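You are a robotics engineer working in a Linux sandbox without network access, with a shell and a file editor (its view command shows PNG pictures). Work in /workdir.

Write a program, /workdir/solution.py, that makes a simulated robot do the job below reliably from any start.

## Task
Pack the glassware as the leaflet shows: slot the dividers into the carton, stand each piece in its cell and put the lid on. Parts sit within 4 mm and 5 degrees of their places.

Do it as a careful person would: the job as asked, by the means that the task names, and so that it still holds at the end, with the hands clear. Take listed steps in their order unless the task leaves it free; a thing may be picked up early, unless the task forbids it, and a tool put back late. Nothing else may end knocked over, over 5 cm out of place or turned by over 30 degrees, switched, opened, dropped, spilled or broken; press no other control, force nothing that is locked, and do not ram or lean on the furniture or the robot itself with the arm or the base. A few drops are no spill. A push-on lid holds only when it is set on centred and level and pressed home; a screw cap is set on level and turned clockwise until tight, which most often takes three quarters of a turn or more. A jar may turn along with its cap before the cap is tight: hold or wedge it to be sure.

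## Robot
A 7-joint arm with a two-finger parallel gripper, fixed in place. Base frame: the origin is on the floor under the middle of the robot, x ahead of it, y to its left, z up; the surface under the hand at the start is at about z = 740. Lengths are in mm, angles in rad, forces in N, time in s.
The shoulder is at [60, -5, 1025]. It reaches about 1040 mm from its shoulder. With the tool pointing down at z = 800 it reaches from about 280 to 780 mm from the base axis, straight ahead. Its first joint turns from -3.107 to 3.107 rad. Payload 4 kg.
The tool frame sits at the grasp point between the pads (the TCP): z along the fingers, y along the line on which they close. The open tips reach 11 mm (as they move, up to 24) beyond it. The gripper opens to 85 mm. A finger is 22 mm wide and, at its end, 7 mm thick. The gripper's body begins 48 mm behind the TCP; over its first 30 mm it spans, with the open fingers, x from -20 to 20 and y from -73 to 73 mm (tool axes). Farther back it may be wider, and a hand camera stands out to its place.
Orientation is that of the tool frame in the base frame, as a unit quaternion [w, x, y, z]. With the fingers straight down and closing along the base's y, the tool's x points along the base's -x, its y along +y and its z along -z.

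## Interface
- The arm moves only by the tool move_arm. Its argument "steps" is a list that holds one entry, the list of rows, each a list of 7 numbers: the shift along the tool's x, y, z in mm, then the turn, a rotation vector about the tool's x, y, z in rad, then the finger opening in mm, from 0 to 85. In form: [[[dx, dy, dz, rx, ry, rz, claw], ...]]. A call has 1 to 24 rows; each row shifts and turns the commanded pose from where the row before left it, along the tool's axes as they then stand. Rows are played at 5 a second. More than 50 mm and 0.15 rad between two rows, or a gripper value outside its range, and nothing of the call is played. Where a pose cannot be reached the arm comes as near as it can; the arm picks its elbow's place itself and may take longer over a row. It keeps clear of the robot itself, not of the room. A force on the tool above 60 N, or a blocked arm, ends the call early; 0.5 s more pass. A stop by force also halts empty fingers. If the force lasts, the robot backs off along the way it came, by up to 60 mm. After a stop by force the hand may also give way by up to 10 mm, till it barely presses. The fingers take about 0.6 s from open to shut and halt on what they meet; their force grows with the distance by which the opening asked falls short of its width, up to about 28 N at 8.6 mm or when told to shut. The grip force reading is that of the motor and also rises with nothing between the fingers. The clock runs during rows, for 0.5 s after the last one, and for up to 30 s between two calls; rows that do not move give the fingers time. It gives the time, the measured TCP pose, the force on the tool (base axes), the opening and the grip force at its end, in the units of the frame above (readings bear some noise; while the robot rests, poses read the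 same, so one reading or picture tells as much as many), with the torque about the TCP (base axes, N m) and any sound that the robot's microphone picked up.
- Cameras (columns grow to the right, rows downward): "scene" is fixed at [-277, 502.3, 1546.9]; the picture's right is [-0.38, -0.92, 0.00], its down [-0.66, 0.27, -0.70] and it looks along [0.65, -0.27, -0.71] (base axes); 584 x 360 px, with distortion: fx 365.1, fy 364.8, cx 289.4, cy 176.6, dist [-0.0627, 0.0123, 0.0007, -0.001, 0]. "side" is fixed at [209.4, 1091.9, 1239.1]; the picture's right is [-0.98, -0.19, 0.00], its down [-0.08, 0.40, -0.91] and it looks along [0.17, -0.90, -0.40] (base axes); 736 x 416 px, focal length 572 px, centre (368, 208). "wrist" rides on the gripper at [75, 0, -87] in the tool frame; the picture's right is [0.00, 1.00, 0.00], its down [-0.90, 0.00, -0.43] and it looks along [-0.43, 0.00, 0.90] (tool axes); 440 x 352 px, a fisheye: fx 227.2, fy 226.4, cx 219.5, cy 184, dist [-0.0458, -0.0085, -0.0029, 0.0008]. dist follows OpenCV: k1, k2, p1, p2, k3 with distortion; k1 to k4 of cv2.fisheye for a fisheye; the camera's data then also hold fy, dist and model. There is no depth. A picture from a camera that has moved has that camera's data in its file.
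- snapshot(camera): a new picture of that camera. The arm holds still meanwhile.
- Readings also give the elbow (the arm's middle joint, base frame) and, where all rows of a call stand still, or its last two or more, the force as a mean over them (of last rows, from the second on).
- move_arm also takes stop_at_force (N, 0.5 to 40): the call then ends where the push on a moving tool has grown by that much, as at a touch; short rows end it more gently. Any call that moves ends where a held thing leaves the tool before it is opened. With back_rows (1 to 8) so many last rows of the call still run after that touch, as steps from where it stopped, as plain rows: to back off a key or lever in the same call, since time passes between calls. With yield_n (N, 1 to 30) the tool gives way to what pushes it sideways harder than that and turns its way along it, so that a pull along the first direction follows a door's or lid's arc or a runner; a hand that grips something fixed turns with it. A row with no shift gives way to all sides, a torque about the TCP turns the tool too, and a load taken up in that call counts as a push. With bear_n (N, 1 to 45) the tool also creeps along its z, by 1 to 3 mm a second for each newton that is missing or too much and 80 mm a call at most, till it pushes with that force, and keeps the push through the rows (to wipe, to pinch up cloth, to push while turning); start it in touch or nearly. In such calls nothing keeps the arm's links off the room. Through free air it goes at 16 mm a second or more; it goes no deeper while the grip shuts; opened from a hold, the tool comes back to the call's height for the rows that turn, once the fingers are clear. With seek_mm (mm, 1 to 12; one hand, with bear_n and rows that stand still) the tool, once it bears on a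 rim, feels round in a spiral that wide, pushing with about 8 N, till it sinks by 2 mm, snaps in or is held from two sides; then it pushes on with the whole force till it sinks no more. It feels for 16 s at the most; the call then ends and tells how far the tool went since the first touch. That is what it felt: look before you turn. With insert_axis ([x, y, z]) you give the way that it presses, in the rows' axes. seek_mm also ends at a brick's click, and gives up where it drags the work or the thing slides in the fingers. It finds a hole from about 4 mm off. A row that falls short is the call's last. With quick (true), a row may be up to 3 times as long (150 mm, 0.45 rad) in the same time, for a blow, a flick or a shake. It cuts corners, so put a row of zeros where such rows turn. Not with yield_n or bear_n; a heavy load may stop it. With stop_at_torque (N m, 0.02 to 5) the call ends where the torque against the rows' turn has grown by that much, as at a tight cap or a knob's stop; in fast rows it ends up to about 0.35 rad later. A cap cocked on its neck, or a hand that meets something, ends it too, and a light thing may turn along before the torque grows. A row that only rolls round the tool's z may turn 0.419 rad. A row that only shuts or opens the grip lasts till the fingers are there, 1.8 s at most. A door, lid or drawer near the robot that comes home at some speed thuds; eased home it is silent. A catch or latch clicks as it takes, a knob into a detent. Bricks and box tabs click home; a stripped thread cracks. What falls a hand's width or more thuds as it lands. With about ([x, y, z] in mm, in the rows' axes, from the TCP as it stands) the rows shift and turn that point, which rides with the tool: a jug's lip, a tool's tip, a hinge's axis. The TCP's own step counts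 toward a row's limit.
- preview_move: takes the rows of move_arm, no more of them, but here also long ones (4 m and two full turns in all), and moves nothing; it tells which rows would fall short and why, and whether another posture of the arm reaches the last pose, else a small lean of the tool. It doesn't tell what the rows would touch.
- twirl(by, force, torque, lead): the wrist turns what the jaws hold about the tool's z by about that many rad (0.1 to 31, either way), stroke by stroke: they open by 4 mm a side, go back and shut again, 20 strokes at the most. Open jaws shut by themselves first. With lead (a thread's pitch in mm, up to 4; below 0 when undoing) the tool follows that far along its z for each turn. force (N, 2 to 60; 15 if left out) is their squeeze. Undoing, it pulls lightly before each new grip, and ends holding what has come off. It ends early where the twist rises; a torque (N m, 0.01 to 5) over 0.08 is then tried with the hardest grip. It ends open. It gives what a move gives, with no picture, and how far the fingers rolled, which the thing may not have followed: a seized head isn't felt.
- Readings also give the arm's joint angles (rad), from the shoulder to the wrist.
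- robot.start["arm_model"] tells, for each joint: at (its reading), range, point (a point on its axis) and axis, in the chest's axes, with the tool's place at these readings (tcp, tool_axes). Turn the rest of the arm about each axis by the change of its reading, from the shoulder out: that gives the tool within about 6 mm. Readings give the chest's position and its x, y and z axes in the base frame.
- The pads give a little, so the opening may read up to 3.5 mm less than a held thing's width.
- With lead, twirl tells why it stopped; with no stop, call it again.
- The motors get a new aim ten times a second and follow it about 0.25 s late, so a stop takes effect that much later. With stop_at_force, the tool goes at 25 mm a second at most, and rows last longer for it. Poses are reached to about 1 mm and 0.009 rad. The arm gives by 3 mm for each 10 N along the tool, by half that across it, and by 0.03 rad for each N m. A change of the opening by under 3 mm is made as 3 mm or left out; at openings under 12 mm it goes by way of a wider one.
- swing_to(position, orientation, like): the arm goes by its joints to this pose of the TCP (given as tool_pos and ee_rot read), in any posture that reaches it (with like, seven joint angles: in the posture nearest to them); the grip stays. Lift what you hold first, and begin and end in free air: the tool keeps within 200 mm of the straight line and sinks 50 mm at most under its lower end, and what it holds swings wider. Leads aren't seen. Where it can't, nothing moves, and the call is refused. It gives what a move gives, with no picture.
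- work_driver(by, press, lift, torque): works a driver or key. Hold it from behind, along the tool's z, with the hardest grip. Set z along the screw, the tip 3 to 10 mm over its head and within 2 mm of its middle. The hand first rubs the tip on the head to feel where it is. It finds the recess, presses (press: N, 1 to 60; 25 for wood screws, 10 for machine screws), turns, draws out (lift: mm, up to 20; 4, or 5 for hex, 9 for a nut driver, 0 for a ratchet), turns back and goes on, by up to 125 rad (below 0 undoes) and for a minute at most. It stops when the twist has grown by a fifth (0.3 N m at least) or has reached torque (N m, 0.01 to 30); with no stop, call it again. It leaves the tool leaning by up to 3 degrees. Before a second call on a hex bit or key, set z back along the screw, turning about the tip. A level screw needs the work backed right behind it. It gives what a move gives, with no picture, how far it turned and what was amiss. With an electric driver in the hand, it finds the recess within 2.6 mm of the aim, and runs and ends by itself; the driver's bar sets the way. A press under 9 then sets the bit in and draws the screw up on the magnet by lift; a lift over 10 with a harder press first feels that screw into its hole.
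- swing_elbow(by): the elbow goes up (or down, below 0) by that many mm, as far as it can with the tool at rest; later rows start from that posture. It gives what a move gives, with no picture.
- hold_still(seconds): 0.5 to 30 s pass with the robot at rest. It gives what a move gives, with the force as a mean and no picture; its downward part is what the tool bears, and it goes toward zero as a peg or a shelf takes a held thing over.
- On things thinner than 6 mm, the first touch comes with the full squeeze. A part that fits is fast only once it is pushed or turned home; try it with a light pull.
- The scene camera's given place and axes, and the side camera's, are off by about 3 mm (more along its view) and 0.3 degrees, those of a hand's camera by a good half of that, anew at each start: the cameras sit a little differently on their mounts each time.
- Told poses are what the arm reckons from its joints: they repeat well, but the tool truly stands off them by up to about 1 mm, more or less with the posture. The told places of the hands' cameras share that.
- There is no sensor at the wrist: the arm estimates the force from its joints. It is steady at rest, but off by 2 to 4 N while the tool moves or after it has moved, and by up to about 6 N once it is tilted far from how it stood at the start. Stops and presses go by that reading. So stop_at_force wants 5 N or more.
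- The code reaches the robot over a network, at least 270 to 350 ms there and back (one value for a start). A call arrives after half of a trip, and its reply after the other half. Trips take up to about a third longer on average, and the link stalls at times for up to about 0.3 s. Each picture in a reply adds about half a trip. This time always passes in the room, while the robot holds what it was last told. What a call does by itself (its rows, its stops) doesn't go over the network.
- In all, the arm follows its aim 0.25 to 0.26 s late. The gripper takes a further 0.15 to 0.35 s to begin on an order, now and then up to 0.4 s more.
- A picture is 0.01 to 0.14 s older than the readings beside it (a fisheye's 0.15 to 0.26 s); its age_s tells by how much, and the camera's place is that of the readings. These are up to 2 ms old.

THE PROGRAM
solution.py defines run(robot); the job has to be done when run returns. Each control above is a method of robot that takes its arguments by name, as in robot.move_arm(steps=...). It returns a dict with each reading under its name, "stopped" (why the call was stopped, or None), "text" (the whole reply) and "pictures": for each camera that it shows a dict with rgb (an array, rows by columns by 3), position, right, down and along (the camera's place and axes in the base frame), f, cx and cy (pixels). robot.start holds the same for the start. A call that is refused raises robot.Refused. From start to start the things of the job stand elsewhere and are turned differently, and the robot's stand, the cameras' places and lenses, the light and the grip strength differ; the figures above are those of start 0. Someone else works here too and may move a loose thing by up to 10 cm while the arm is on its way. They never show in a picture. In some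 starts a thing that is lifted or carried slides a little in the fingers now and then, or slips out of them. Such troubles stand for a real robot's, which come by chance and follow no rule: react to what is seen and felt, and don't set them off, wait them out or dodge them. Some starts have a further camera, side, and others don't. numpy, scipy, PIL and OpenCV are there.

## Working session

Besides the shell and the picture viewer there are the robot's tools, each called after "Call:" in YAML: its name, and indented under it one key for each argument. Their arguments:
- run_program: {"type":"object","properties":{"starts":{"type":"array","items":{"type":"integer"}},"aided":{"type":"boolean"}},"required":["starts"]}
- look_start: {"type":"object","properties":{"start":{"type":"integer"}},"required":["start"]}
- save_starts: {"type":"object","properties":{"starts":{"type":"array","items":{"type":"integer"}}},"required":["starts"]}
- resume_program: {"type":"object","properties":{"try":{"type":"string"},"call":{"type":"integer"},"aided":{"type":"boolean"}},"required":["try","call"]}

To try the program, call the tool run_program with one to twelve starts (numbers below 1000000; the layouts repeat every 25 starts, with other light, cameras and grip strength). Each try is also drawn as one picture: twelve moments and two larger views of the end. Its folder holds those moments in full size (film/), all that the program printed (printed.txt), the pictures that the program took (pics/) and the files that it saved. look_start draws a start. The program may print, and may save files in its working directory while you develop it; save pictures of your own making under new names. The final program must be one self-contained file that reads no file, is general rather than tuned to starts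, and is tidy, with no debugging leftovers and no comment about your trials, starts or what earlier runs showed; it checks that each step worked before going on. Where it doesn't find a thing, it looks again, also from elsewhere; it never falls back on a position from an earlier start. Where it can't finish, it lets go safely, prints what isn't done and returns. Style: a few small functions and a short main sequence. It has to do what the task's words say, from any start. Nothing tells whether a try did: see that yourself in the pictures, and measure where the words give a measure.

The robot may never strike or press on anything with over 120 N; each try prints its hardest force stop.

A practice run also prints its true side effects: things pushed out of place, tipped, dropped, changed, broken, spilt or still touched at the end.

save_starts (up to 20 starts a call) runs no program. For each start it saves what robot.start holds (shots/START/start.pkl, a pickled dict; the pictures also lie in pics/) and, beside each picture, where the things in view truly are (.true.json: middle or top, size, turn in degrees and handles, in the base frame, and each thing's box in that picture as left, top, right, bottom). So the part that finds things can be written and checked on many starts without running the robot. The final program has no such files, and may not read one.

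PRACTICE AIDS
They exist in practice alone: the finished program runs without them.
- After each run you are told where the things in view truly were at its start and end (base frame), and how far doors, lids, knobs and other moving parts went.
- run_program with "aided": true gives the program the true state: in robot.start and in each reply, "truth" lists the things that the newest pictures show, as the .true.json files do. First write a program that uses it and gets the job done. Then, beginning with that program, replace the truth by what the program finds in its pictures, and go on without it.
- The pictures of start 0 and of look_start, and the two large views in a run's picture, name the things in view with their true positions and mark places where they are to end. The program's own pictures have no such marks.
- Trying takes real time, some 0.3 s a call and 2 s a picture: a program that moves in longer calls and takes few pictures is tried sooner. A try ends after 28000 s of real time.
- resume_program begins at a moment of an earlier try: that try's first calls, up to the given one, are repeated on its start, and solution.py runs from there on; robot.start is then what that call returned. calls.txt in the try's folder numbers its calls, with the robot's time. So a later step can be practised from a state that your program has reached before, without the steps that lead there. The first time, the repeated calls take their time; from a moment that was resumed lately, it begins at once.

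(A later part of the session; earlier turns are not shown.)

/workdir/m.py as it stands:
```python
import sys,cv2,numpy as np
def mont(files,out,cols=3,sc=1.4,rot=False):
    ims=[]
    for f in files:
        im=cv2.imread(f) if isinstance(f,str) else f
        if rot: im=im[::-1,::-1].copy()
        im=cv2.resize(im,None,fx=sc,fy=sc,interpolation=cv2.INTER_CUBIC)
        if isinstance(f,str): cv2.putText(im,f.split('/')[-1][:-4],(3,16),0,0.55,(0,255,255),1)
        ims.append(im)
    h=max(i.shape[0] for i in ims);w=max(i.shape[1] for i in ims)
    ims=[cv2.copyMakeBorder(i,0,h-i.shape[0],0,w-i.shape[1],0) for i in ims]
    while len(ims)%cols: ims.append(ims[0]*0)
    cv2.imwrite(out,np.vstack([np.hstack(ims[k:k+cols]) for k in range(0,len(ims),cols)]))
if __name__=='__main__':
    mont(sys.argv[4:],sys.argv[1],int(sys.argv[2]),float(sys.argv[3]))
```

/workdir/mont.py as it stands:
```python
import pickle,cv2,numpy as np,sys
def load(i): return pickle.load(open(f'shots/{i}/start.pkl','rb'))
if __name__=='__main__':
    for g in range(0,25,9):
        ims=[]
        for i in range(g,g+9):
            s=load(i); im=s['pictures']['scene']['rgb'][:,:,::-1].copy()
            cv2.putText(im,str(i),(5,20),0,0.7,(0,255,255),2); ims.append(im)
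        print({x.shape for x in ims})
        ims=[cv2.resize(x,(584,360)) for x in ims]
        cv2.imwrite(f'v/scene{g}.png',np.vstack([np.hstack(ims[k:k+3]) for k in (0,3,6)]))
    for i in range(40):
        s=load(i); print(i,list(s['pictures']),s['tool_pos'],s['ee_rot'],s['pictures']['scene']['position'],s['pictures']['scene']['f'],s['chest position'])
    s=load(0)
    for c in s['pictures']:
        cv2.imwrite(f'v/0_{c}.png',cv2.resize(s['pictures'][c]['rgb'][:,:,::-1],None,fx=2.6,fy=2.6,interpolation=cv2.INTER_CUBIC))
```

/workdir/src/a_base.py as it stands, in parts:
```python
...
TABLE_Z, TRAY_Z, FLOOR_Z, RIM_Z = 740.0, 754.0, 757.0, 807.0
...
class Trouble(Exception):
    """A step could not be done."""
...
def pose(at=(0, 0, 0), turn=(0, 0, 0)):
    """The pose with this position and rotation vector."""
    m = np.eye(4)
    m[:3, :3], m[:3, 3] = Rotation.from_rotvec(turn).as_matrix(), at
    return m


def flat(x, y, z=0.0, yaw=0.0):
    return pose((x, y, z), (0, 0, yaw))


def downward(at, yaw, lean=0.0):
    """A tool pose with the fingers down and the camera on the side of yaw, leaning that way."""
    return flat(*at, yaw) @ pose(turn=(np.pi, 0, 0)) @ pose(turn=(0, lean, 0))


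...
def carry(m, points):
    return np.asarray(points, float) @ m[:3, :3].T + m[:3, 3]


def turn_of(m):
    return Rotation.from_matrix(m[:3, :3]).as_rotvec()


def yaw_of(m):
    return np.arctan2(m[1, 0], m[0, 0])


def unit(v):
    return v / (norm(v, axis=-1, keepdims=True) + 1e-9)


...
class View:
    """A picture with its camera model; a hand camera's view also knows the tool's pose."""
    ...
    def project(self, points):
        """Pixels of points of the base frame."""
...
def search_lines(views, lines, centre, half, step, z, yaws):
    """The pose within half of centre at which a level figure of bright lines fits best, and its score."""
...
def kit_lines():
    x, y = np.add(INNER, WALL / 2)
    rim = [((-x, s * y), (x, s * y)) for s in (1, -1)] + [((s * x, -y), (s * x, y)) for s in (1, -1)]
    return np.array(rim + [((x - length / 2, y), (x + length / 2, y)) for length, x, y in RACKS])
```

```bash
cd /workdir && cat > t9.py <<'E'
exec(open('src/a_base.py').read())
from mont import load
import m
ims=[]
for i in (0,8,12,16,20,24):
    s=load(i); mm=s['arm_model']; T=np.eye(4); T[:3,:3]=np.array(mm['tool_axes']).T; T[:3,3]=np.add(mm['tcp'],s['chest position'])
    M=inv(T)@View(s['pictures']['wrist']).told
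    v=View(s['pictures']['wrist'],mount=M)
    im=(255*(v.rgb[:,:,::-1]/255)**.6).astype(np.uint8)
    im=cv2.resize(im,None,fx=3,fy=3,interpolation=cv2.INTER_CUBIC)
    c,_=cv2.findContours(cv2.resize(v.mask,None,fx=3,fy=3),cv2.RETR_LIST,cv2.CHAIN_APPROX_NONE); cv2.drawContours(im,c,-1,(0,255,0),1)
    for x in (146,293): cv2.line(im,(x*3+1,600),(x*3+1,800),(0,0,255),1)
    cv2.line(im,(400,217*3),(920,217*3),(0,0,255),1)
    ims.append(im[560:1000,220:1100])
m.mont(ims,'v/a.png',2,1)
E
python3 t9.py
```

```text
(no output)
```

View /workdir/v/a.png

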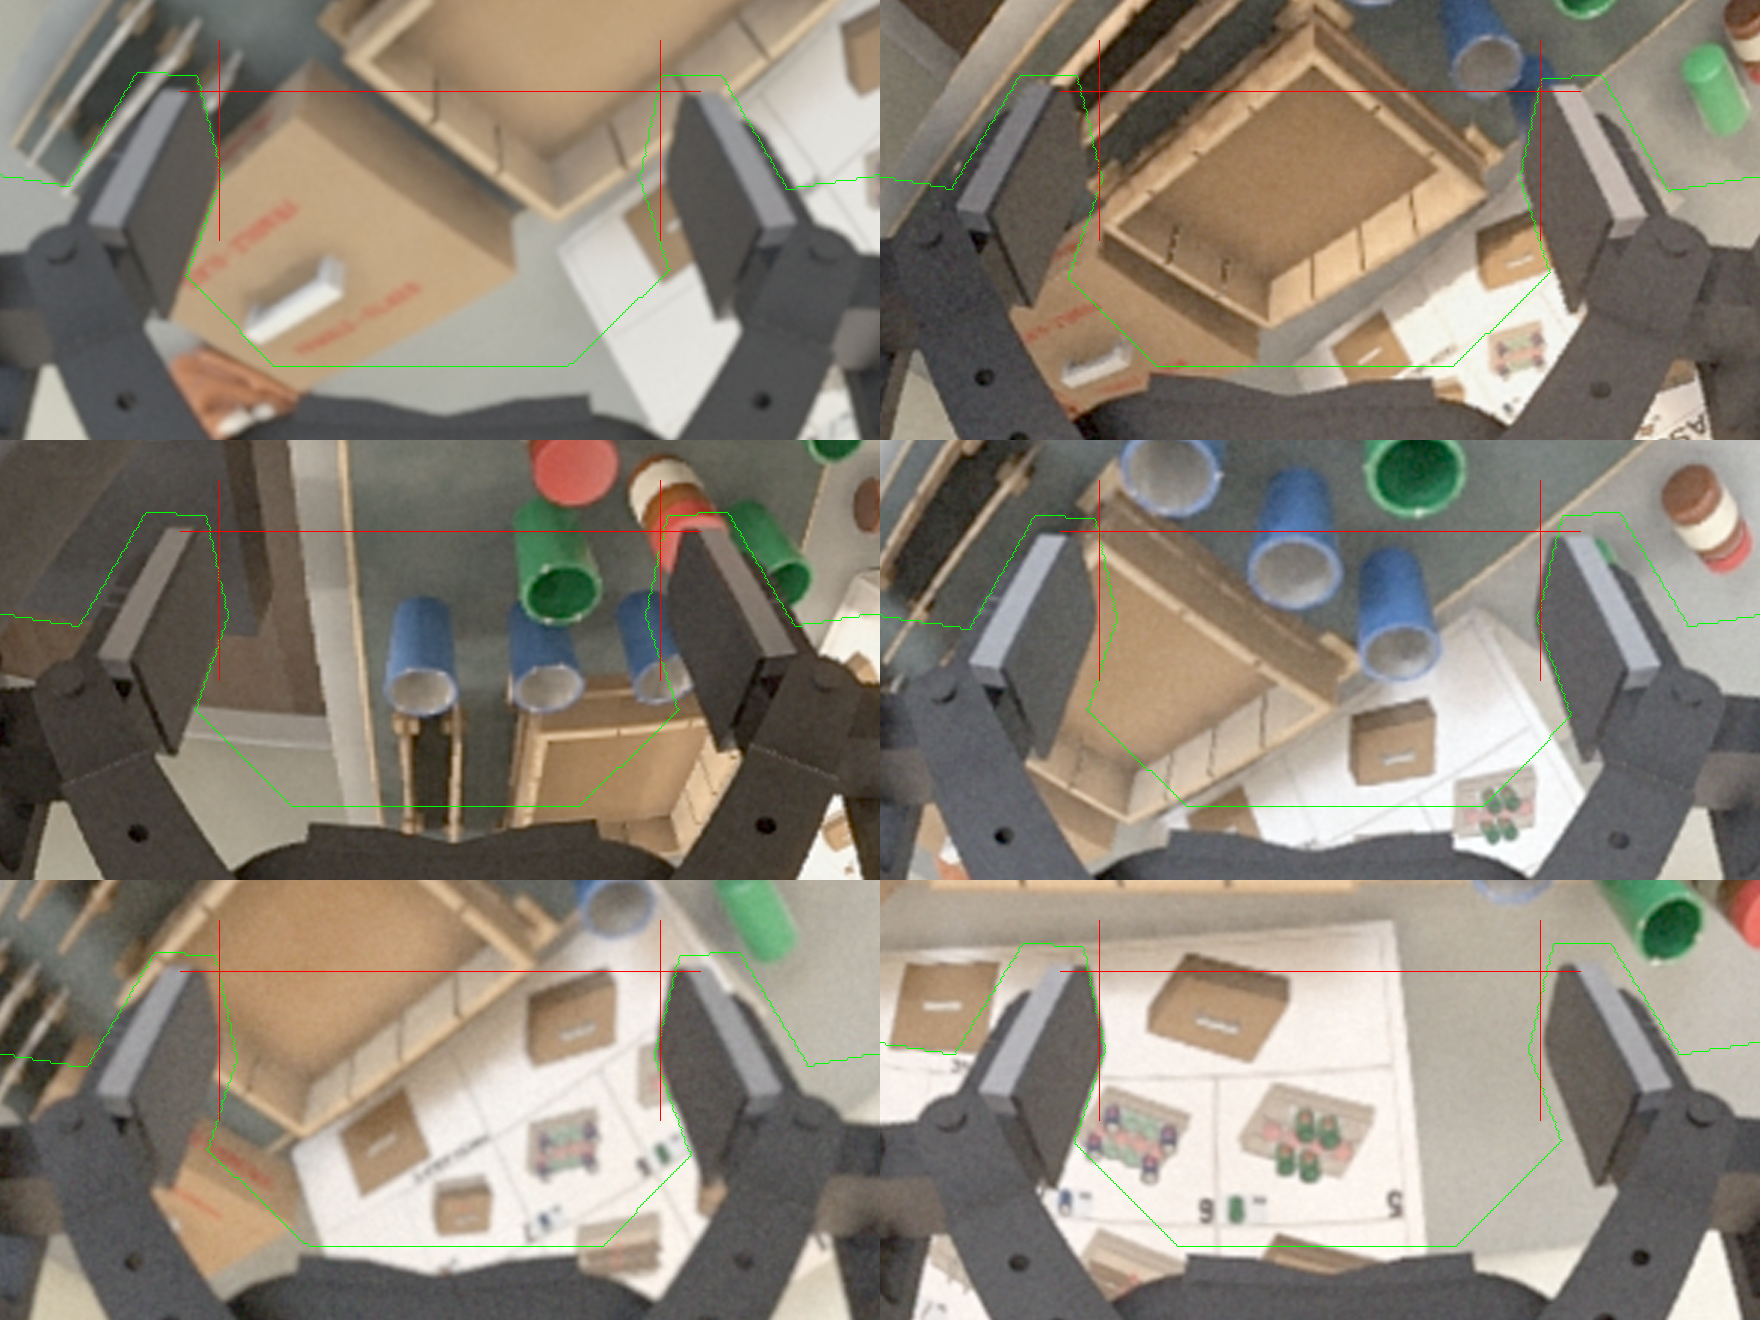

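```bash
cd /workdir && cat > src/b_fit.py <<'E'


# ---------------------------------------------------------------- fitting edges

DARK_LINE, RISE, ANY_STEP, BRIGHT_LINE = range(4)


def edge(a, b, count, kind, side=(0, 0, 0)):
    """Samples of a straight edge: point, tangent, the way to its brighter side, and its kind."""
    a, b = np.asarray(a, float), np.asarray(b, float)
    points = a + (np.arange(count)[:, None] + 0.5) / count * (b - a)
    return np.hstack([points, np.tile([*unit(b - a), *side, kind], (count, 1))])


def match(view, image, edges, place, reach):
    """Finds each edge sample within reach pixels across its direction: points, pixels, normals."""
    at, ahead, beside = (view.project(carry(place, edges[:, :3] + d)) for d in (0, edges[:, 3:6], edges[:, 6:9]))
    along = unit(ahead - at)
    across = along[:, ::-1] * (-1, 1)
    across *= np.where(((beside - at) * across).sum(1) < 0, -1, 1)[:, None]
    shifts = np.arange(-reach - 4, reach + 4.1, 0.25)
    lines = (at[:, None] + shifts[:, None] * across[:, None]).astype(np.float32)
    profile = sum(cv2.remap(image, lines + np.float32(k * along[:, None]), None, cv2.INTER_CUBIC) for k in (-1, 0, 1))
    profile = np.atleast_3d(profile / 3)
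    slope = 4 * gaussian_filter1d(profile, 3, axis=1, order=1)
    bend = 25 * gaussian_filter1d(profile.mean(2), 5, axis=1, order=2)
    fit = np.choose(edges[:, 9:].astype(int), [bend, slope.mean(2), norm(slope, axis=2), -bend])[:, 15:-15]
    peaks = (fit[:, 1:-1] >= fit[:, :-2]) & (fit[:, 1:-1] >= fit[:, 2:])
    best = np.argmax(peaks * fit[:, 1:-1] * (1 - 0.5 * (shifts[16:-16] / reach) ** 2), axis=1) + 1
    before, top, after = (fit[np.arange(len(fit)), best + k] for k in (-1, 0, 1))
    shift = shifts[15 + best] + 0.125 * (before - after) / np.minimum(before - 2 * top + after, -1e-9)
    seen = cv2.remap(view.mask, lines[:, 12:-12], None, cv2.INTER_NEAREST).all(1) & (norm(ahead - at, axis=1) > 0.15)
    good = seen & (top > 2) & (top >= before) & (top >= after)
    return edges[good, :3], (at + shift[:, None] * across)[good], across[good], seen.sum()


def fit_edges(views, outline, place, spread, reaches=(6, 4, 2.5, 2), image=lambda view: view.light):
    """Finds the numbers x, each about zero within its spread, that lay a model on the pictures.

    place(x, view) is the model's pose and outline(camera) its edges as seen from that point of the
    model's frame. Returns x and the share of the edges in sight that were met within a pixel.
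    """
    spread = np.asarray(spread, float)
    x = np.zeros(len(spread))

    def misses(x):
        return np.concatenate([((v.project(carry(place(x, v), points)) - pixels) * across).sum(1)
                               for v, (points, pixels, across, _) in zip(views, found)])

    for reach in reaches:
        found = [match(v, image(v), outline((inv(place(x, v)) @ v.pose)[:3, 3]), place(x, v), reach) for v in views]
        for _ in range(4):
            miss = misses(x)
            weight = 3 / np.hypot(1, miss / (0.2 * reach))
            slopes = np.column_stack([(misses(x + 1e-3 * d) - miss) * 1e3 for d in np.diag(spread)])
            x = x - spread * np.linalg.lstsq(np.vstack([slopes * weight[:, None], np.eye(len(x))]),
                                             np.r_[miss * weight, x / spread], rcond=None)[0]
    return x, np.sum(abs(misses(x)) < 1) / max(sum(f[3] for f in found), 20)


def carton_outline(camera):
    """The rim and the grooves of the carton, in the kit frame."""
    parts = []
    for axis, side in itertools.product((0, 1), (1, -1)):
        out, along, up = side * np.eye(3)[axis], np.eye(3)[1 - axis], np.eye(3)[2]
        face, cells = out * INNER[axis] + up * RIM_Z, 3 + axis
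        for k in np.arange(cells) - (cells - 1) / 2:
            a, b = (face + along * (k * PITCH + d) for d in (-20, 20))
            parts += [edge(a, b, 4, RISE, out), edge(a + WALL * out, b + WALL * out, 4, RISE, -out)]
        for k in np.arange(cells - 1) - (cells - 2) / 2:
            top = face + along * k * PITCH
            parts.append(edge(top + 1.5 * out, top + 4 * out, 2, DARK_LINE))
            if unit(top - camera) @ out > 0.15:
                parts.append(edge(top - 45 * up, top - 3 * up, 8, DARK_LINE))
    return np.vstack(parts)
E
cat > src/c_arm.py <<'E'


# ---------------------------------------------------------------- the arm

class Arm:
    """Moves the tool to poses of the base frame and takes pictures."""

    def __init__(self, robot):
        self.robot, self.state, self.claw = robot, robot.start, 85.0
        model, chest = robot.start["arm_model"], pose(robot.start["chest position"])
        chest[:3, :3] = np.transpose(robot.start["chest axes"])
        self.home = chest @ pose(model["tcp"], Rotation.from_matrix(np.transpose(model["tool_axes"])).as_rotvec())
        self.angles, self.limits = np.array(model["at"]), np.array(model["range"])
        self.pivots, self.axes = carry(chest, model["point"]), unit(np.array(model["axis"]) @ chest[:3, :3].T)
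        self.aim, self.fix = self.home, np.eye(4)
        self.mount = inv(self.home) @ View(robot.start["pictures"]["wrist"]).told

    @property
    def tool(self):
        return pose(self.state["tool_pos"], Rotation.from_quat(np.roll(self.state["ee_rot"], -1)).as_rotvec())

    def bearing(self, m):
        return np.arctan2(*(m[:2, 3] - self.pivots[0, :2])[::-1])

    def twist(self, m):
        """How far the camera's side is turned from pointing away from the robot; the wrist cannot pass pi."""
        return (np.arctan2(m[0, 1], -m[1, 1]) - self.bearing(m) + np.pi) % (2 * np.pi) - np.pi

    def chain(self, angles):
        """The tool's pose at these joint angles, and each joint's pivot and axis."""
        m, pivots, axes = np.eye(4), [], []
        for pivot, axis, turn in zip(self.pivots, self.axes,
                                     Rotation.from_rotvec(self.axes * (angles - self.angles)[:, None]).as_matrix()):
            pivots.append(carry(m, pivot))
            axes.append(m[:3, :3] @ axis)
            m = m @ np.block([[turn, (pivot - turn @ pivot)[:, None]], [np.eye(4)[3:]]])
        return m @ self.home, np.array(pivots), np.array(axes)

    def posture(self, target):
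        """Joint angles with the elbow up that reach the target with room to spare, or None."""
        angles = np.array([self.bearing(target), 0.7, 0, 1.3, 0, 1.1, self.twist(target) % (2 * np.pi) - np.pi])
        angles[6] = np.clip(angles[6], -3, 3)
        for _ in range(30):
            angles = np.clip(angles, self.limits[:, 0] + (0.1, 0.1, 0.1, 0.3, 0.1, 0.1, 0.1), self.limits[:, 1] - 0.1)
            m, pivots, axes = self.chain(angles)
            miss = np.r_[target[:3, 3] - m[:3, 3], 300 * turn_of(target @ inv(m))]
            if norm(miss) < 1:
                return angles
            slopes = np.vstack([np.cross(axes, m[:3, 3] - pivots).T, 300 * axes.T])
            step = slopes.T @ np.linalg.solve(slopes @ slopes.T + 100 * np.eye(6), miss)
            angles = angles + step * min(1, 0.4 / abs(step).max())
        return None
E
grep -n "j7\|joint 7" -r runs/00*/printed.txt | head -2; grep -a "swing\|like" runs/005_start0/printed.txt | cut -c1-260 | head -24
```

```text
swing t 7.2 err [ 0.3 -0.2  0.3] [0.0003 0.0045 0.0014] F [1.0, 0.6, 0.0] M [-0.27, 0.0, -0.15] w 85.3 0.2 q [0.494, 0.356, -0.005, 1.405, 0.0, 1.379, 0.284]  []
   like [ 0.49  0.36 -0.01  1.4   0.    1.38  0.28] 0.0
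swing t 10.8 err [ 0.   0.1 -0.6] [-0.0001 -0.0037  0.0002] F [-0.5, 0.5, 1.1] M [-0.39, -0.2, -0.09] w 85.3 0.1 q [0.442, 0.431, -0.086, 1.587, -0.154, 0.649, 0.374]  []
   like [ 0.42  0.43 -0.11  1.59 -0.14  0.64  0.36] 0.1
swing t 32.2 err [-0.4  0.7 -0.1] [0.0026 0.0011 0.0005] F [0.3, 0.5, -0.2] M [-0.06, 0.02, -0.07] w 85.3 0.0 q [0.552, 0.653, 0.014, 1.414, -0.009, 1.072, -1.321]  []
   like [ 0.54  0.65 -0.    1.41  0.    1.08 -1.33] 0.0
swing t 46.1 err [ 0.2  0.2 -0.9] [-0.0045 -0.0003  0.0031] F [-0.8, 1.4, 1.5] M [-0.3, -0.18, -0.01] w 85.3 0.0 q [0.524, 0.654, -0.03, 1.414, 0.019, 1.07, 1.796]  []
   like [ 0.54  0.66 -0.    1.41  0.    1.08  1.81] 0.0
swing t 51.3 err [-0.1  0.  -0.5] [-0.0042  0.0014  0.0014] F [-0.3, 1.8, -0.1] M [-0.41, -0.12, -0.11] w 85.3 0.0 q [0.55, 0.621, 0.016, 1.368, -0.01, 1.148, 1.035]  []
   like [ 0.54  0.62 -0.    1.36  0.    1.16  1.03] 0.0
swing t 57.3 err [ 0.   0.5 -0.5] [ 0.004 -0.    -0.   ] F [-0.3, 0.1, 1.5] M [-0.14, -0.08, -0.02] w 85.3 0.2 q [0.552, 0.623, 0.017, 1.367, -0.014, 1.152, -0.531]  []
   like [ 0.54  0.62 -0.    1.36  0.    1.15 -0.54] 0.0
swing t 60.7 err [ 0.2 -0.3 -0.3] [ 0.0055 -0.0023  0.005 ] F [1.2, 3.8, 0.2] M [-0.69, 0.14, -0.07] w 85.3 0.1 q [0.417, 0.354, 0.0, 2.039, -0.003, 0.745, -1.204]  []
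   like [ 0.41  0.36 -0.01  2.03  0.01  0.75 -1.21] 0.0
swing t 66.8 err [ 0.   0.4 -0.4] [-0.0008  0.0018 -0.0005] F [0.8, 2.8, 1.0] M [-0.43, -0.02, 0.02] w 85.3 0.2 q [0.356, 0.305, -0.042, 2.119, 0.021, 0.716, 0.372]  []
   like [ 0.37  0.3  -0.02  2.12  0.01  0.72  0.39] 0.0
swing t 76.2 err [-0.8 -0.  -0.8] [-0.0015 -0.0037  0.0005] F [-0.5, 3.2, 0.8] M [-0.65, 0.06, -0.07] w 85.3 0.1 q [-0.112, 0.644, 0.01, 1.435, -0.007, 1.068, -0.663]  []
   like [-0.12  0.64 -0.    1.43  0.    1.06 -0.67] 0.0
swing t 82.2 err [-0.3 -0.1 -0.7] [-0.0037 -0.0015  0.004 ] F [1.6, 2.0, 0.7] M [-0.4, 0.16, 0.06] w 85.3 0.2 q [-0.178, 0.606, -0.028, 1.508, 0.023, 1.028, 0.927]  []
   like [-0.17  0.6  -0.    1.51  0.    1.03  0.95] 0.0
swing t 95.4 err [-0.1  0.6 -0.1] [ 0.0026  0.0011 -0.0014] F [2.8, 2.3, 1.7] M [-0.38, 0.3, 0.01] w 85.3 0.1 q [0.166, 0.897, 0.033, 0.827, -0.026, 1.415, -0.925]  []
   like [ 0.16  0.9   0.01  0.82 -0.01  1.42 -0.94] 0.0
```

```bash
cd /workdir && df -h . | tail -1 && python3 - <<'E'
s=open('src/c_arm.py').read()
s=s.replace("""1.1, self.twist(target) % (2 * np.pi) - np.pi])
        angles[6] = np.clip(angles[6], -3, 3)
""","""1.1, self.twist(target)])
""")
s=s.replace("""        return (np.arctan2(m[0, 1], -m[1, 1]) - self.bearing(m) + np.pi) % (2 * np.pi) - np.pi
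""","""        return wrap(np.arctan2(m[0, 1], -m[1, 1]) - self.bearing(m))
""")
s+='''
    def line(self, a, b, step):
        """Poses one row apart from a to b, turning the way that the wrist allows."""
        swing = self.twist(b) - self.twist(a) + wrap(self.bearing(b) - self.bearing(a))
        rest = turn_of(inv(a) @ flat(0, 0, yaw=-swing) @ b)
        count = int(max(norm(b[:3, 3] - a[:3, 3]) / step, (abs(swing) + norm(rest)) / 0.14) * 0.999) + 1
        for t in np.arange(1, count + 1) / count:
            m = flat(0, 0, yaw=t * swing) @ a @ pose(turn=t * rest)
            m[:3, 3] = (1 - t) * a[:3, 3] + t * b[:3, 3]
            yield m

    def go(self, *targets, step=45.0, **guard):
        """Moves straight through the targets; tells whether it came to the last one."""
        path = [self.aim]
        for target in targets:
            path += self.line(path[-1], target, step)
        for first in range(0, len(path) - 1, 24):
            part = path[first:first + 25]
            rows = [[*d[:3, 3], *turn_of(d), self.claw] for d in (inv(a) @ b for a, b in zip(part, part[1:]))]
            self.state = self.robot.move_arm(steps=[np.array(rows).tolist()], **guard)
            self.aim = part[-1]
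            if self.state["stopped"] or "out of reach" in self.state["text"]:
                self.aim = self.tool
                return False
        return True

    def swing(self, target):
        """Goes to a pose in free air by the joints, which also puts the elbow up."""
        angles = self.posture(target)
        if angles is None:
            raise Trouble("a place is out of reach")
        turn = np.roll(Rotation.from_matrix(target[:3, :3]).as_quat(), 1)
        self.state = self.robot.swing_to(position=target[:3, 3].tolist(), orientation=turn.tolist(), like=angles.tolist())
        self.aim = self.tool if self.state["stopped"] else target

    def grip(self, opening):
        """Sets the fingers and returns the width that they come to."""
        self.claw = float(opening)
        self.go(self.aim)
        return self.state["grip_width"]

    def look(self):
        picture = self.robot.snapshot(camera="wrist")["pictures"]["wrist"]
        return View(picture, self.fix, self.mount, self.state["grip_width"])

    def look_at(self, point, distance, yaw=None):
        """A view of the point from this distance, from as straight above as the arm reaches."""
        yaw = self.bearing(pose(point)) if yaw is None else yaw
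        for lean in np.arange(0, 1, 0.1):
            target = downward(point, yaw, lean) @ pose((0, 0, -distance))
            if self.posture(target) is not None:
                break
        self.swing(target)
        return self.look()
'''
open('src/c_arm.py','w').write(s)
s=open('src/a_base.py').read()
s=s.replace('''def unit(v):''','''def wrap(angle, period=2 * np.pi):
    return (angle + period / 2) % period - period / 2


def unit(v):''')
open('src/a_base.py','w').write(s)
E
cat > src/d_kit.py <<'E'


# ---------------------------------------------------------------- the carton

def fit_carton(views, kit, reaches=(6, 4, 2.5, 2)):
    """The kit frame that fits these views best, and the share of the carton's edges that agree."""
    x, share = fit_edges(views, carton_outline, lambda x, view: kit @ flat(*x), (10, 10, 1, 0.05), reaches)
    return kit @ flat(*x), share


def find_kit(arm):
    """Looks for the carton and the racks where the fixed cameras suggest them, then all round."""
    yaws = np.radians(np.arange(0, 360, 2.5))
    hints = [search_lines([View(picture)], kit_lines(), np.eye(4), 900, 4, RIM_Z, yaws)[0]
             for name, picture in arm.robot.start["pictures"].items() if name != "wrist"]
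    places = [m for m in hints if 350 < norm(m[:2, 3]) < 850]
    for place in places + [flat(0, 0, yaw=a) @ flat(580, 0) for a in (0, 0.7, -0.7, 1.4, -1.4, 2.1, -2.1)]:
        view = arm.look_at((*place[:2, 3], RIM_Z), 270)
        kit, _ = search_lines([view], kit_lines(), place, 300, 3, RIM_Z, yaws)
        kit, share = fit_carton([view], kit, (8, 6, 4, 2.5, 2))
        if share > 0.5:
            return kit
    raise Trouble("the carton is not to be seen")


def calibrate(arm, kit):
    """Views the carton from three sides, which tells both its place and how the camera sits on the hand."""
    views = []
    for yaw, height in ((np.pi, 110), (np.pi / 2, 200), (np.pi / 2, 80), (0, 110)):
        arm.swing(kit @ downward((0, 0, RIM_Z + height), yaw))
        views.append(arm.look())
    x, share = fit_edges(views, carton_outline,
                         lambda x, view: view.pose @ inv(pose(x[4:7], x[7:])) @ inv(view.pose) @ kit @ flat(*x[:4]),
                         (10, 10, 0.5, 0.05, 2, 2, 2, 0.004, 0.004, 0.004), (8, 6, 4, 2.5, 2, 2))
    if share < 0.5:
        raise Trouble("the carton is not clear in the pictures")
    arm.fix = arm.fix @ pose(x[4:7], x[7:])
    return kit @ flat(*x[:4])
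E
cat > dev_log.py <<'E'


import pickle
LOG = {'views': [], 'notes': []}
_look = Arm.look
def _look2(self):
    v = _look(self)
    LOG['views'].append(dict(fix=self.fix.copy(), mount=self.mount, opening=self.state['grip_width'], claw=self.claw, tag=LOG.get('tag'), aim=self.aim, time=self.state['time']))
    v.n = len(LOG['views']) - 1
    return v
Arm.look = _look2
def dump(): pickle.dump(LOG, open('log.pkl', 'wb'))
E
cat > x_survey.py <<'E'
def run(robot):
    arm = Arm(robot); LOG['truth'] = T = robot.start.get('truth')
    try:
        LOG['tag'] = 'find'; kit = find_kit(arm); LOG['kit0'] = kit
        LOG['tag'] = 'cal'; kit = calibrate(arm, kit); LOG['kit'] = kit
        print(arm.state['time'], kit[:3, 3].round(1), np.degrees(yaw_of(kit)).round(2), arm.fix[:3, 3].round(2), turn_of(arm.fix).round(4), (LOG['kit0'][:3, 3]-kit[:3,3]).round(1))
        LOG['tag'] = 'rack'
        for p, y in (((0, -235, 900), np.pi/2), ((0, -150, 880), 0), ((285, -240, 900), np.pi/2), ((285, -165, 900), 0)):
            try: arm.swing(kit @ downward(p, y)); arm.look()
            except Trouble as e: print(e, p)
        LOG['tag'] = 'lid'
        for p, d, y in (((300, 10, 830), 220, None), ((300, 10, 830), 130, None), ((300, 10, 830), 130, yaw_of(kit))):
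            try: arm.look_at(carry(kit, p), d, y)
            except Trouble as e: print(e, p)
        LOG['tag'] = 'field'
        for p in ((-230, 50), (-230, -130), (-430, -130), (-430, 50), (-330, 150)):
            arm.look_at(carry(kit, (*p, 830)), 190)
        LOG['tag'] = 'close'
        P = [t for t in T if 'strip' not in t['name']]
        lying = [t for t in P if t['centre'][2] < 780]
        for t in lying + [t for t in P if t['centre'][2] > 780][::4]:
            c = t['centre']; arm.look_at((c[0], c[1], 800), 90)
        print('time', arm.state['time'])
    finally:
        dump()
E
cat src/a_base.py src/b_fit.py src/c_arm.py src/d_kit.py > lib.py; cat lib.py dev_log.py x_survey.py > solution.py
cat > t10.py <<'E'
exec(open('lib.py').read())
import pickle,time
from mont import load
L=pickle.load(open('runs/005_start0/log.pkl','rb'))
class R: start=load(0)
arm=Arm(R)
V=[View(p,mount=arm.mount) for p in L]
t=time.time()
for i in (0,6,7):
    k,s=search_lines([V[i]],kit_lines(),flat(500,300),300,3,RIM_Z,np.radians(np.arange(0,360,2.5))); print(k[:3,3],np.degrees(yaw_of(k)),s,time.time()-t)
    kit,s=fit_carton([V[i]],k,(8,6,4,2.5,2)); print(kit[:3,3],np.degrees(yaw_of(kit)),s,time.time()-t)
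x,share=fit_edges([V[i] for i in (7,8,10,12)], carton_outline,
                         lambda x, view: view.pose @ inv(pose(x[4:7], x[7:])) @ inv(view.pose) @ kit @ flat(*x[:4]),
                         (10, 10, 0.5, 0.05, 2, 2, 2, 0.004, 0.004, 0.004), (8, 6, 4, 2.5, 2, 2))
print((kit@flat(*x[:4]))[:3,3],share,arm.mount[:3,:3]@x[4:7],arm.mount[:3,:3]@x[7:],time.time()-t)
print(arm.posture(kit@downward((0,0,900),0)),time.time()-t)
print(len(list(arm.line(arm.aim,kit@downward((0,0,900),0),45))))
E
python3 t10.py
```

```text
/dev/vda        252G  1.6G   80G   2% /
[524. 282.   0.] -45.00000000000002 0.04611682519316673 1.189523696899414
[523.41794451 284.97696408   0.73231589] -44.96334846235985 0.9282051282051282 1.2270863056182861
[521. 285.   0.] -45.00000000000002 0.04137035086750984 2.241713762283325
[523.09779735 284.77222482   1.05507131] -45.01331457127134 1.0 2.2634642124176025
[521. 282.   0.] -45.00000000000002 0.029851200059056282 3.148871898651123
[523.19283676 284.55921745   1.48719112] -44.95723918864162 0.9696969696969697 3.1790964603424072
[522.13049355 284.62583074   1.39791672] 0.9527777777777777 [-1.23913473 -0.52758622  0.01028081] [ 0.00227448  0.00188472 -0.00586402] 3.3760759830474854
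[ 5.47773798e-01  6.75200757e-01 -1.23542222e-03  1.36374991e+00
  8.80380332e-04  1.10257715e+00 -1.33359476e+00] 3.377153158187866
29
```

```bash
cd /workdir && python3 - <<'E'
s=open('src/d_kit.py').read()
s=s.replace("""    for yaw, height in ((np.pi, 110), (np.pi / 2, 200), (np.pi / 2, 80), (0, 110)):
        arm.swing(kit @ downward((0, 0, RIM_Z + height), yaw))
""","""    for x, y, yaw, lean in ((-20, 0, np.pi, 0), (-80, 0, np.pi / 2, 0), (0, -60, np.pi / 2, 0.45),
                            (80, 0, np.pi / 2, 0), (20, 0, 0, 0)):
        arm.swing(kit @ downward((x, y, RIM_Z + 110), yaw, lean))
""")
open('src/d_kit.py','w').write(s)
E
cat src/a_base.py src/b_fit.py src/c_arm.py src/d_kit.py > lib.py; cat lib.py dev_log.py x_survey.py > solution.py
```

```text
(no output)
```

Call:
run_program:
  starts: [1,13,24]
  aided: true

```text
start 1: the program crashed; ended at 83 s after 31 calls; force stops 0; side effects: none; picture: runs/009_start1/film.png
truly, at the start (base frame, mm): long divider strip middle [370.0, 330.0, 782.0], turned 0.0 degrees; long divider strip middle [370.0, 370.0, 782.0], turned 0.0 degrees; short divider strip middle [655.0, 320.0, 782.0], turned 0.0 degrees; short divider strip middle [655.0, 355.0, 782.0], turned 0.0 degrees; short divider strip middle [655.0, 390.0, 782.0], turned 0.0 degrees; small beaker middle [168.0, 310.0, 792.0], turned 118.0 degrees; small beaker middle [175.0, 425.0, 792.0], turned 0.0 degrees; small beaker middle [175.0, 505.0, 792.0], turned 0.0 degrees; small beaker middle [175.0, 585.0, 792.0], turned 0.0 degrees; cordial glass middle [-67.0, 594.0, 792.0], turned -159.0 degrees; cordial glass middle [95.0, 425.0, 792.0], turned 0.0 degrees; cordial glass middle [95.0, 505.0, 792.0],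 turned 0.0 degrees; cordial glass middle [100.0, 611.0, 792.0], turned 27.0 degrees; spice jar middle [-32.0, 309.0, 792.0], turned -130.0 degrees; spice jar middle [15.0, 425.0, 792.0], turned 0.0 degrees; spice jar middle [15.0, 505.0, 792.0], turned 0.0 degrees
truly, at the end (base frame, mm): long divider strip middle [370.0, 330.0, 782.0], turned 0.0 degrees; long divider strip middle [370.0, 370.0, 782.0], turned 0.0 degrees; short divider strip middle [655.0, 320.0, 782.0], turned 0.0 degrees; short divider strip middle [655.0, 355.0, 782.0], turned 0.0 degrees; short divider strip middle [655.0, 390.0, 782.0], turned 0.0 degrees; small beaker middle [168.0, 310.0, 792.0], turned 118.0 degrees; small beaker middle [175.0, 425.0, 792.0], turned 0.0 degrees; small beaker middle [175.0, 505.0, 792.0], turned 0.0 degrees; small beaker middle [175.0, 585.0, 792.0], turned 0.0 degrees; cordial glass middle [-67.0, 594.0, 792.0], turned -159.0 degrees; cordial glass middle [95.0, 425.0, 792.0], turned 0.0 degrees; cordial glass middle [95.0, 505.0, 792.0], turned 0.0 degrees; cordial glass middle [100.0, 611.0, 792.0], turned 27.0 degrees; spice jar middle [-32.0, 309.0, 792.0], turned -130.0 degrees; spice jar middle [15.0, 425.0, 792.0], turned 0.0 degrees; spice jar middle [15.0, 505.0, 792.0], turned 0.0 degrees
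37.7 [369.5 521.   -0.7] -0.02 [0.47 1.52 0.04] [-0.0018  0.0027 -0.0006] [-0.6  3.  -0.9]
Traceback (most recent call last):
  File "solution.py", line 418, in run
    arm.look_at(carry(kit, (*p, 830)), 190)
    ~~~~~~~~~~~^^^^^^^^^^^^^^^^^^^^^^^^^^^^
  File "solution.py", line 349, in look_at
    self.swing(target)
    ~~~~~~~~~~^^^^^^^^
  File "solution.py", line 329, in swing
    self.state = self.robot.swing_to(position=target[:3, 3].tolist(), orientation=turn.tolist(), like=angles.tolist())
                 ~~~~~~~~~~~~~~~~~~~^^^^^^^^^^^^^^^^^^^^^^^^^^^^^^^^^^^^^^^^^^^^^^^^^^^^^^^^^^^^^^^^^^^^^^^^^^^^^^^^^^
Refused: it found no way there; nothing moved

start 13: the program ran to its end; ended at 98 s after 42 calls; force stops 0; side effects: none; picture: runs/009_start13/film.png
truly, at the start (base frame, mm): long divider strip middle [530.0, 7.0, 782.0], turned -45.0 degrees; long divider strip middle [559.0, 35.0, 782.0], turned -45.0 degrees; short divider strip middle [725.0, -202.0, 782.0], turned -45.0 degrees; short divider strip middle [750.0, -177.0, 782.0], turned -45.0 degrees; short divider strip middle [774.0, -152.0, 782.0], turned -45.0 degrees; small beaker middle [420.0, 134.0, 792.0], turned -133.0 degrees; small beaker middle [473.0, 200.0, 792.0], turned -153.0 degrees; small beaker middle [516.0, 269.0, 792.0], turned -45.0 degrees; small beaker middle [573.0, 325.0, 792.0], turned -45.0 degrees; cordial glass middle [231.0, 311.0, 792.0], turned -167.0 degrees; cordial glass middle [411.0, 255.0, 792.0], turned 59.0 degrees; cordial glass middle [460.0, 325.0, 792.0], turned -45.0 degrees; cordial glass middle [539.0, 385.0, 792.0], turned -150.0 degrees; spice jar middle [314.0, 508.0, 762.0], turned -133.0 degrees; spice jar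 middle [346.0, 325.0, 792.0], turned -45.0 degrees; spice jar middle [411.0, 361.0, 792.0], turned 140.0 degrees
truly, at the end (base frame, mm): long divider strip middle [530.0, 7.0, 782.0], turned -45.0 degrees; long divider strip middle [559.0, 35.0, 782.0], turned -45.0 degrees; short divider strip middle [725.0, -202.0, 782.0], turned -45.0 degrees; short divider strip middle [750.0, -177.0, 782.0], turned -45.0 degrees; short divider strip middle [774.0, -152.0, 782.0], turned -45.0 degrees; small beaker middle [420.0, 134.0, 792.0], turned -133.0 degrees; small beaker middle [473.0, 200.0, 792.0], turned -153.0 degrees; small beaker middle [516.0, 269.0, 792.0], turned -45.0 degrees; small beaker middle [573.0, 325.0, 792.0], turned -45.0 degrees; cordial glass middle [231.0, 311.0, 792.0], turned -167.0 degrees; cordial glass middle [411.0, 255.0, 792.0], turned 59.0 degrees; cordial glass middle [460.0, 325.0, 792.0], turned -45.0 degrees; cordial glass middle [539.0, 385.0, 792.0], turned -150.0 degrees; spice jar middle [314.0, 508.0, 762.0], turned -133.0 degrees; spice jar middle [346.0, 325.0, 792.0], turned -45.0 degrees; spice jar middle [411.0, 361.0, 792.0], turned 140.0 degrees
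38.1 [6.662e+02 1.408e+02 5.000e-01] -45.02 [-0.74 -1.43 -0.05] [ 0.0003 -0.0007 -0.0013] [-0.9 -0.9 -0. ]
a place is out of reach (285, -165, 900)
time 97.8

start 24: the program ran to its end; ended at 99 s after 42 calls; force stops 0; side effects: none; picture: runs/009_start24/film.png
truly, at the start (base frame, mm): long divider strip middle [330.0, -220.0, 782.0], turned -90.0 degrees; long divider strip middle [370.0, -220.0, 782.0], turned -90.0 degrees; short divider strip middle [320.0, -505.0, 782.0], turned -90.0 degrees; short divider strip middle [355.0, -505.0, 782.0], turned -90.0 degrees; short divider strip middle [390.0, -505.0, 782.0], turned -90.0 degrees; small beaker middle [345.0, -25.0, 792.0], turned -90.0 degrees; small beaker middle [425.0, -25.0, 792.0], turned -90.0 degrees; small beaker middle [495.0, -42.0, 792.0], turned 11.0 degrees; small beaker middle [585.0, -25.0, 792.0], turned -90.0 degrees; cordial glass middle [335.0, 47.0, 792.0], turned 38.0 degrees; cordial glass middle [429.0, 44.0, 792.0], turned -19.0 degrees; cordial glass middle [505.0, 55.0, 792.0], turned -90.0 degrees; cordial glass middle [626.0, 72.0, 792.0], turned -18.0 degrees; spice jar middle [361.0, 169.0, 792.0], turned -160.0 degrees; spice jar middle [425.0, 135.0, 792.0], turned -90.0 degrees; spice jar middle [545.0, 134.0, 792.0], turned -101.0 degrees
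truly, at the end (base frame, mm): long divider strip middle [330.0, -220.0, 782.0], turned -90.0 degrees; long divider strip middle [370.0, -220.0, 782.0], turned -90.0 degrees; short divider strip middle [320.0, -505.0, 782.0], turned -90.0 degrees; short divider strip middle [355.0, -505.0, 782.0], turned -90.0 degrees; short divider strip middle [390.0, -505.0, 782.0], turned -90.0 degrees; small beaker middle [345.0, -25.0, 792.0], turned -90.0 degrees; small beaker middle [425.0, -25.0, 792.0], turned -90.0 degrees; small beaker middle [495.0, -42.0, 792.0], turned 11.0 degrees; small beaker middle [585.0, -25.0, 792.0], turned -90.0 degrees; cordial glass middle [335.0, 47.0, 792.0], turned 38.0 degrees; cordial glass middle [429.0, 44.0, 792.0], turned -19.0 degrees; cordial glass middle [505.0, 55.0, 792.0], turned -90.0 degrees; cordial glass middle [626.0, 72.0, 792.0], turned -18.0 degrees; spice jar middle [361.0, 169.0, 792.0], turned -160.0 degrees; spice jar middle [425.0, 135.0, 792.0], turned -90.0 degrees; spice jar middle [545.0, 134.0, 792.0], turned -101.0 degrees
38.2 [ 521.  -219.3   -1. ] -90.05 [-0.92  1.09 -0.23] [-0.0007  0.0015  0.0035] [ 1.5 -0.3 -0.9]
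time 98.4
```

```bash
cd /workdir && tail -8 runs/009_start1/calls.txt | cut -c1-330; ls runs/009_start1/pics | tail -3
```

```text
23 70.3 s swing_to
24 70.7 s snapshot
25 74.5 s swing_to
26 74.8 s snapshot
27 78.5 s swing_to
28 78.8 s snapshot
29 81.9 s swing_to
30 82.3 s snapshot
039_wrist.png
041_wrist.json
041_wrist.png
```

View /workdir/runs/009_start1/film.png

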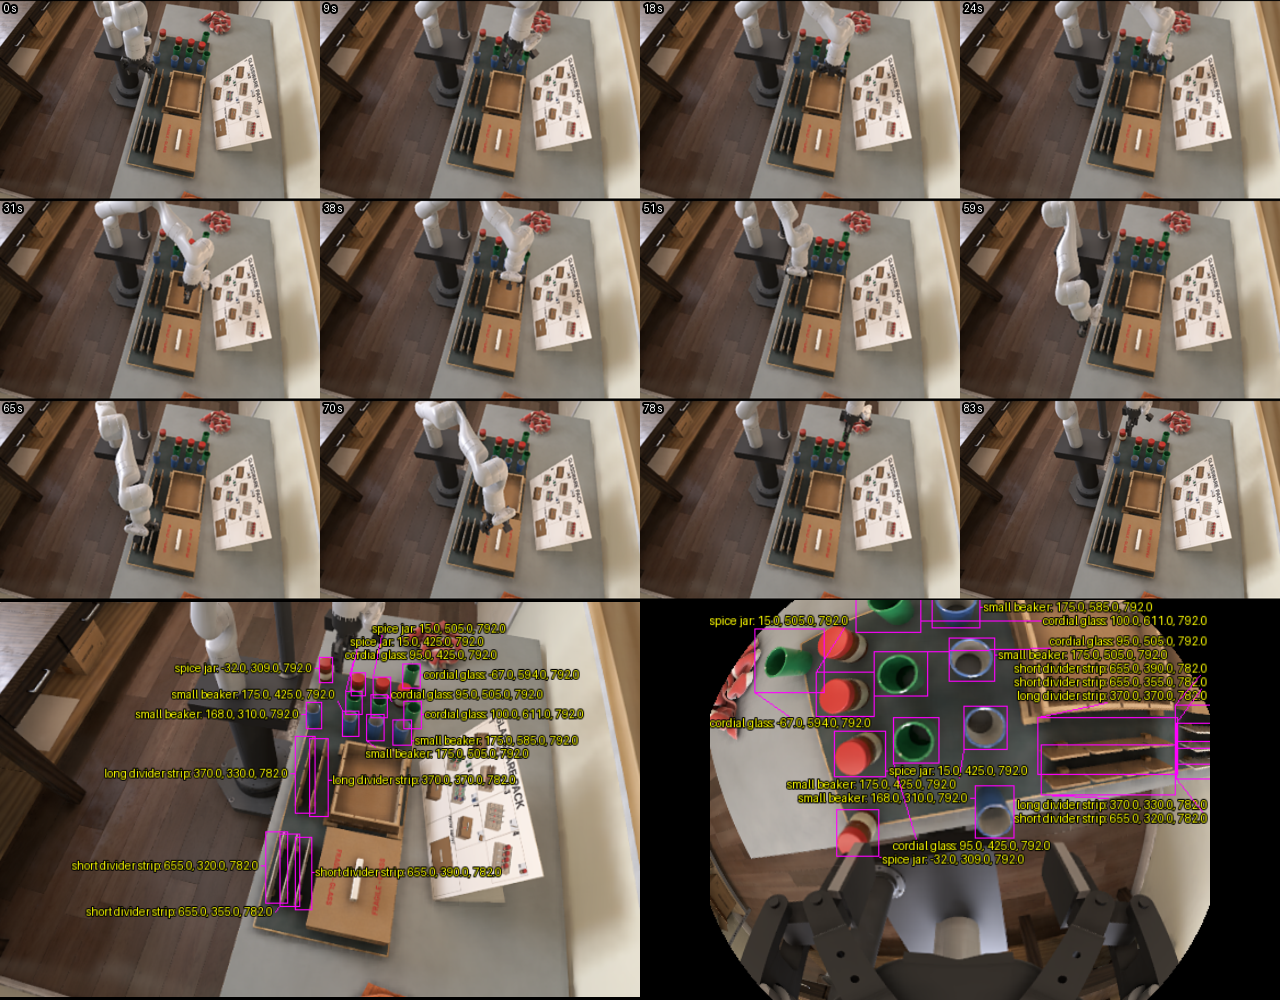

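```bash
cd /workdir && python3 - <<'E'
import m,cv2,glob
from mont import load
ims=[]
for i in (0,1,12,24,5,17):
    s=load(i); print(i,{k:p['position'] for k,p in s['pictures'].items()})
    for c in ('scene','side'):
        if c in s['pictures']:
            im=s['pictures'][c]['rgb'][:,:,::-1].copy(); cv2.putText(im,f'{i}{c}',(3,16),0,0.55,(0,255,255),1); ims.append(im)
m.mont(ims,'v/a.png',3,.85)
E
```

```text
0 {'scene': array([-277. ,  502.3, 1546.9]), 'wrist': array([ 345. ,  186.3, 1132.4]), 'side': array([ 209.4, 1091.9, 1239.1])}
1 {'scene': array([ 898.1,  476.4, 1725.9]), 'wrist': array([ 379.9,  297.4, 1114.8]), 'side': array([-725.9, -288.1, 1237.9])}
12 {'scene': array([ 865.1,  -35.5, 1652.9]), 'wrist': array([-197.1,  356.8, 1123.4]), 'side': array([1012.4, -285.1, 1096.3])}
24 {'scene': array([-616.1,  804. , 1846.8]), 'wrist': array([ 457.2, -116.9, 1109.6]), 'side': array([-113.6,  478.4, 1333. ])}
5 {'scene': array([-515.4,  707. , 1601.8]), 'wrist': array([ 133.7,  311.2, 1195.2]), 'side': array([-1448.8,  1017.7,  1597.5])}
17 {'scene': array([ 694.1, -664.5, 2047.2]), 'wrist': array([ 180.5,  408.4, 1092.7]), 'side': array([ 258.6, 1025.2, 1189.8])}
```

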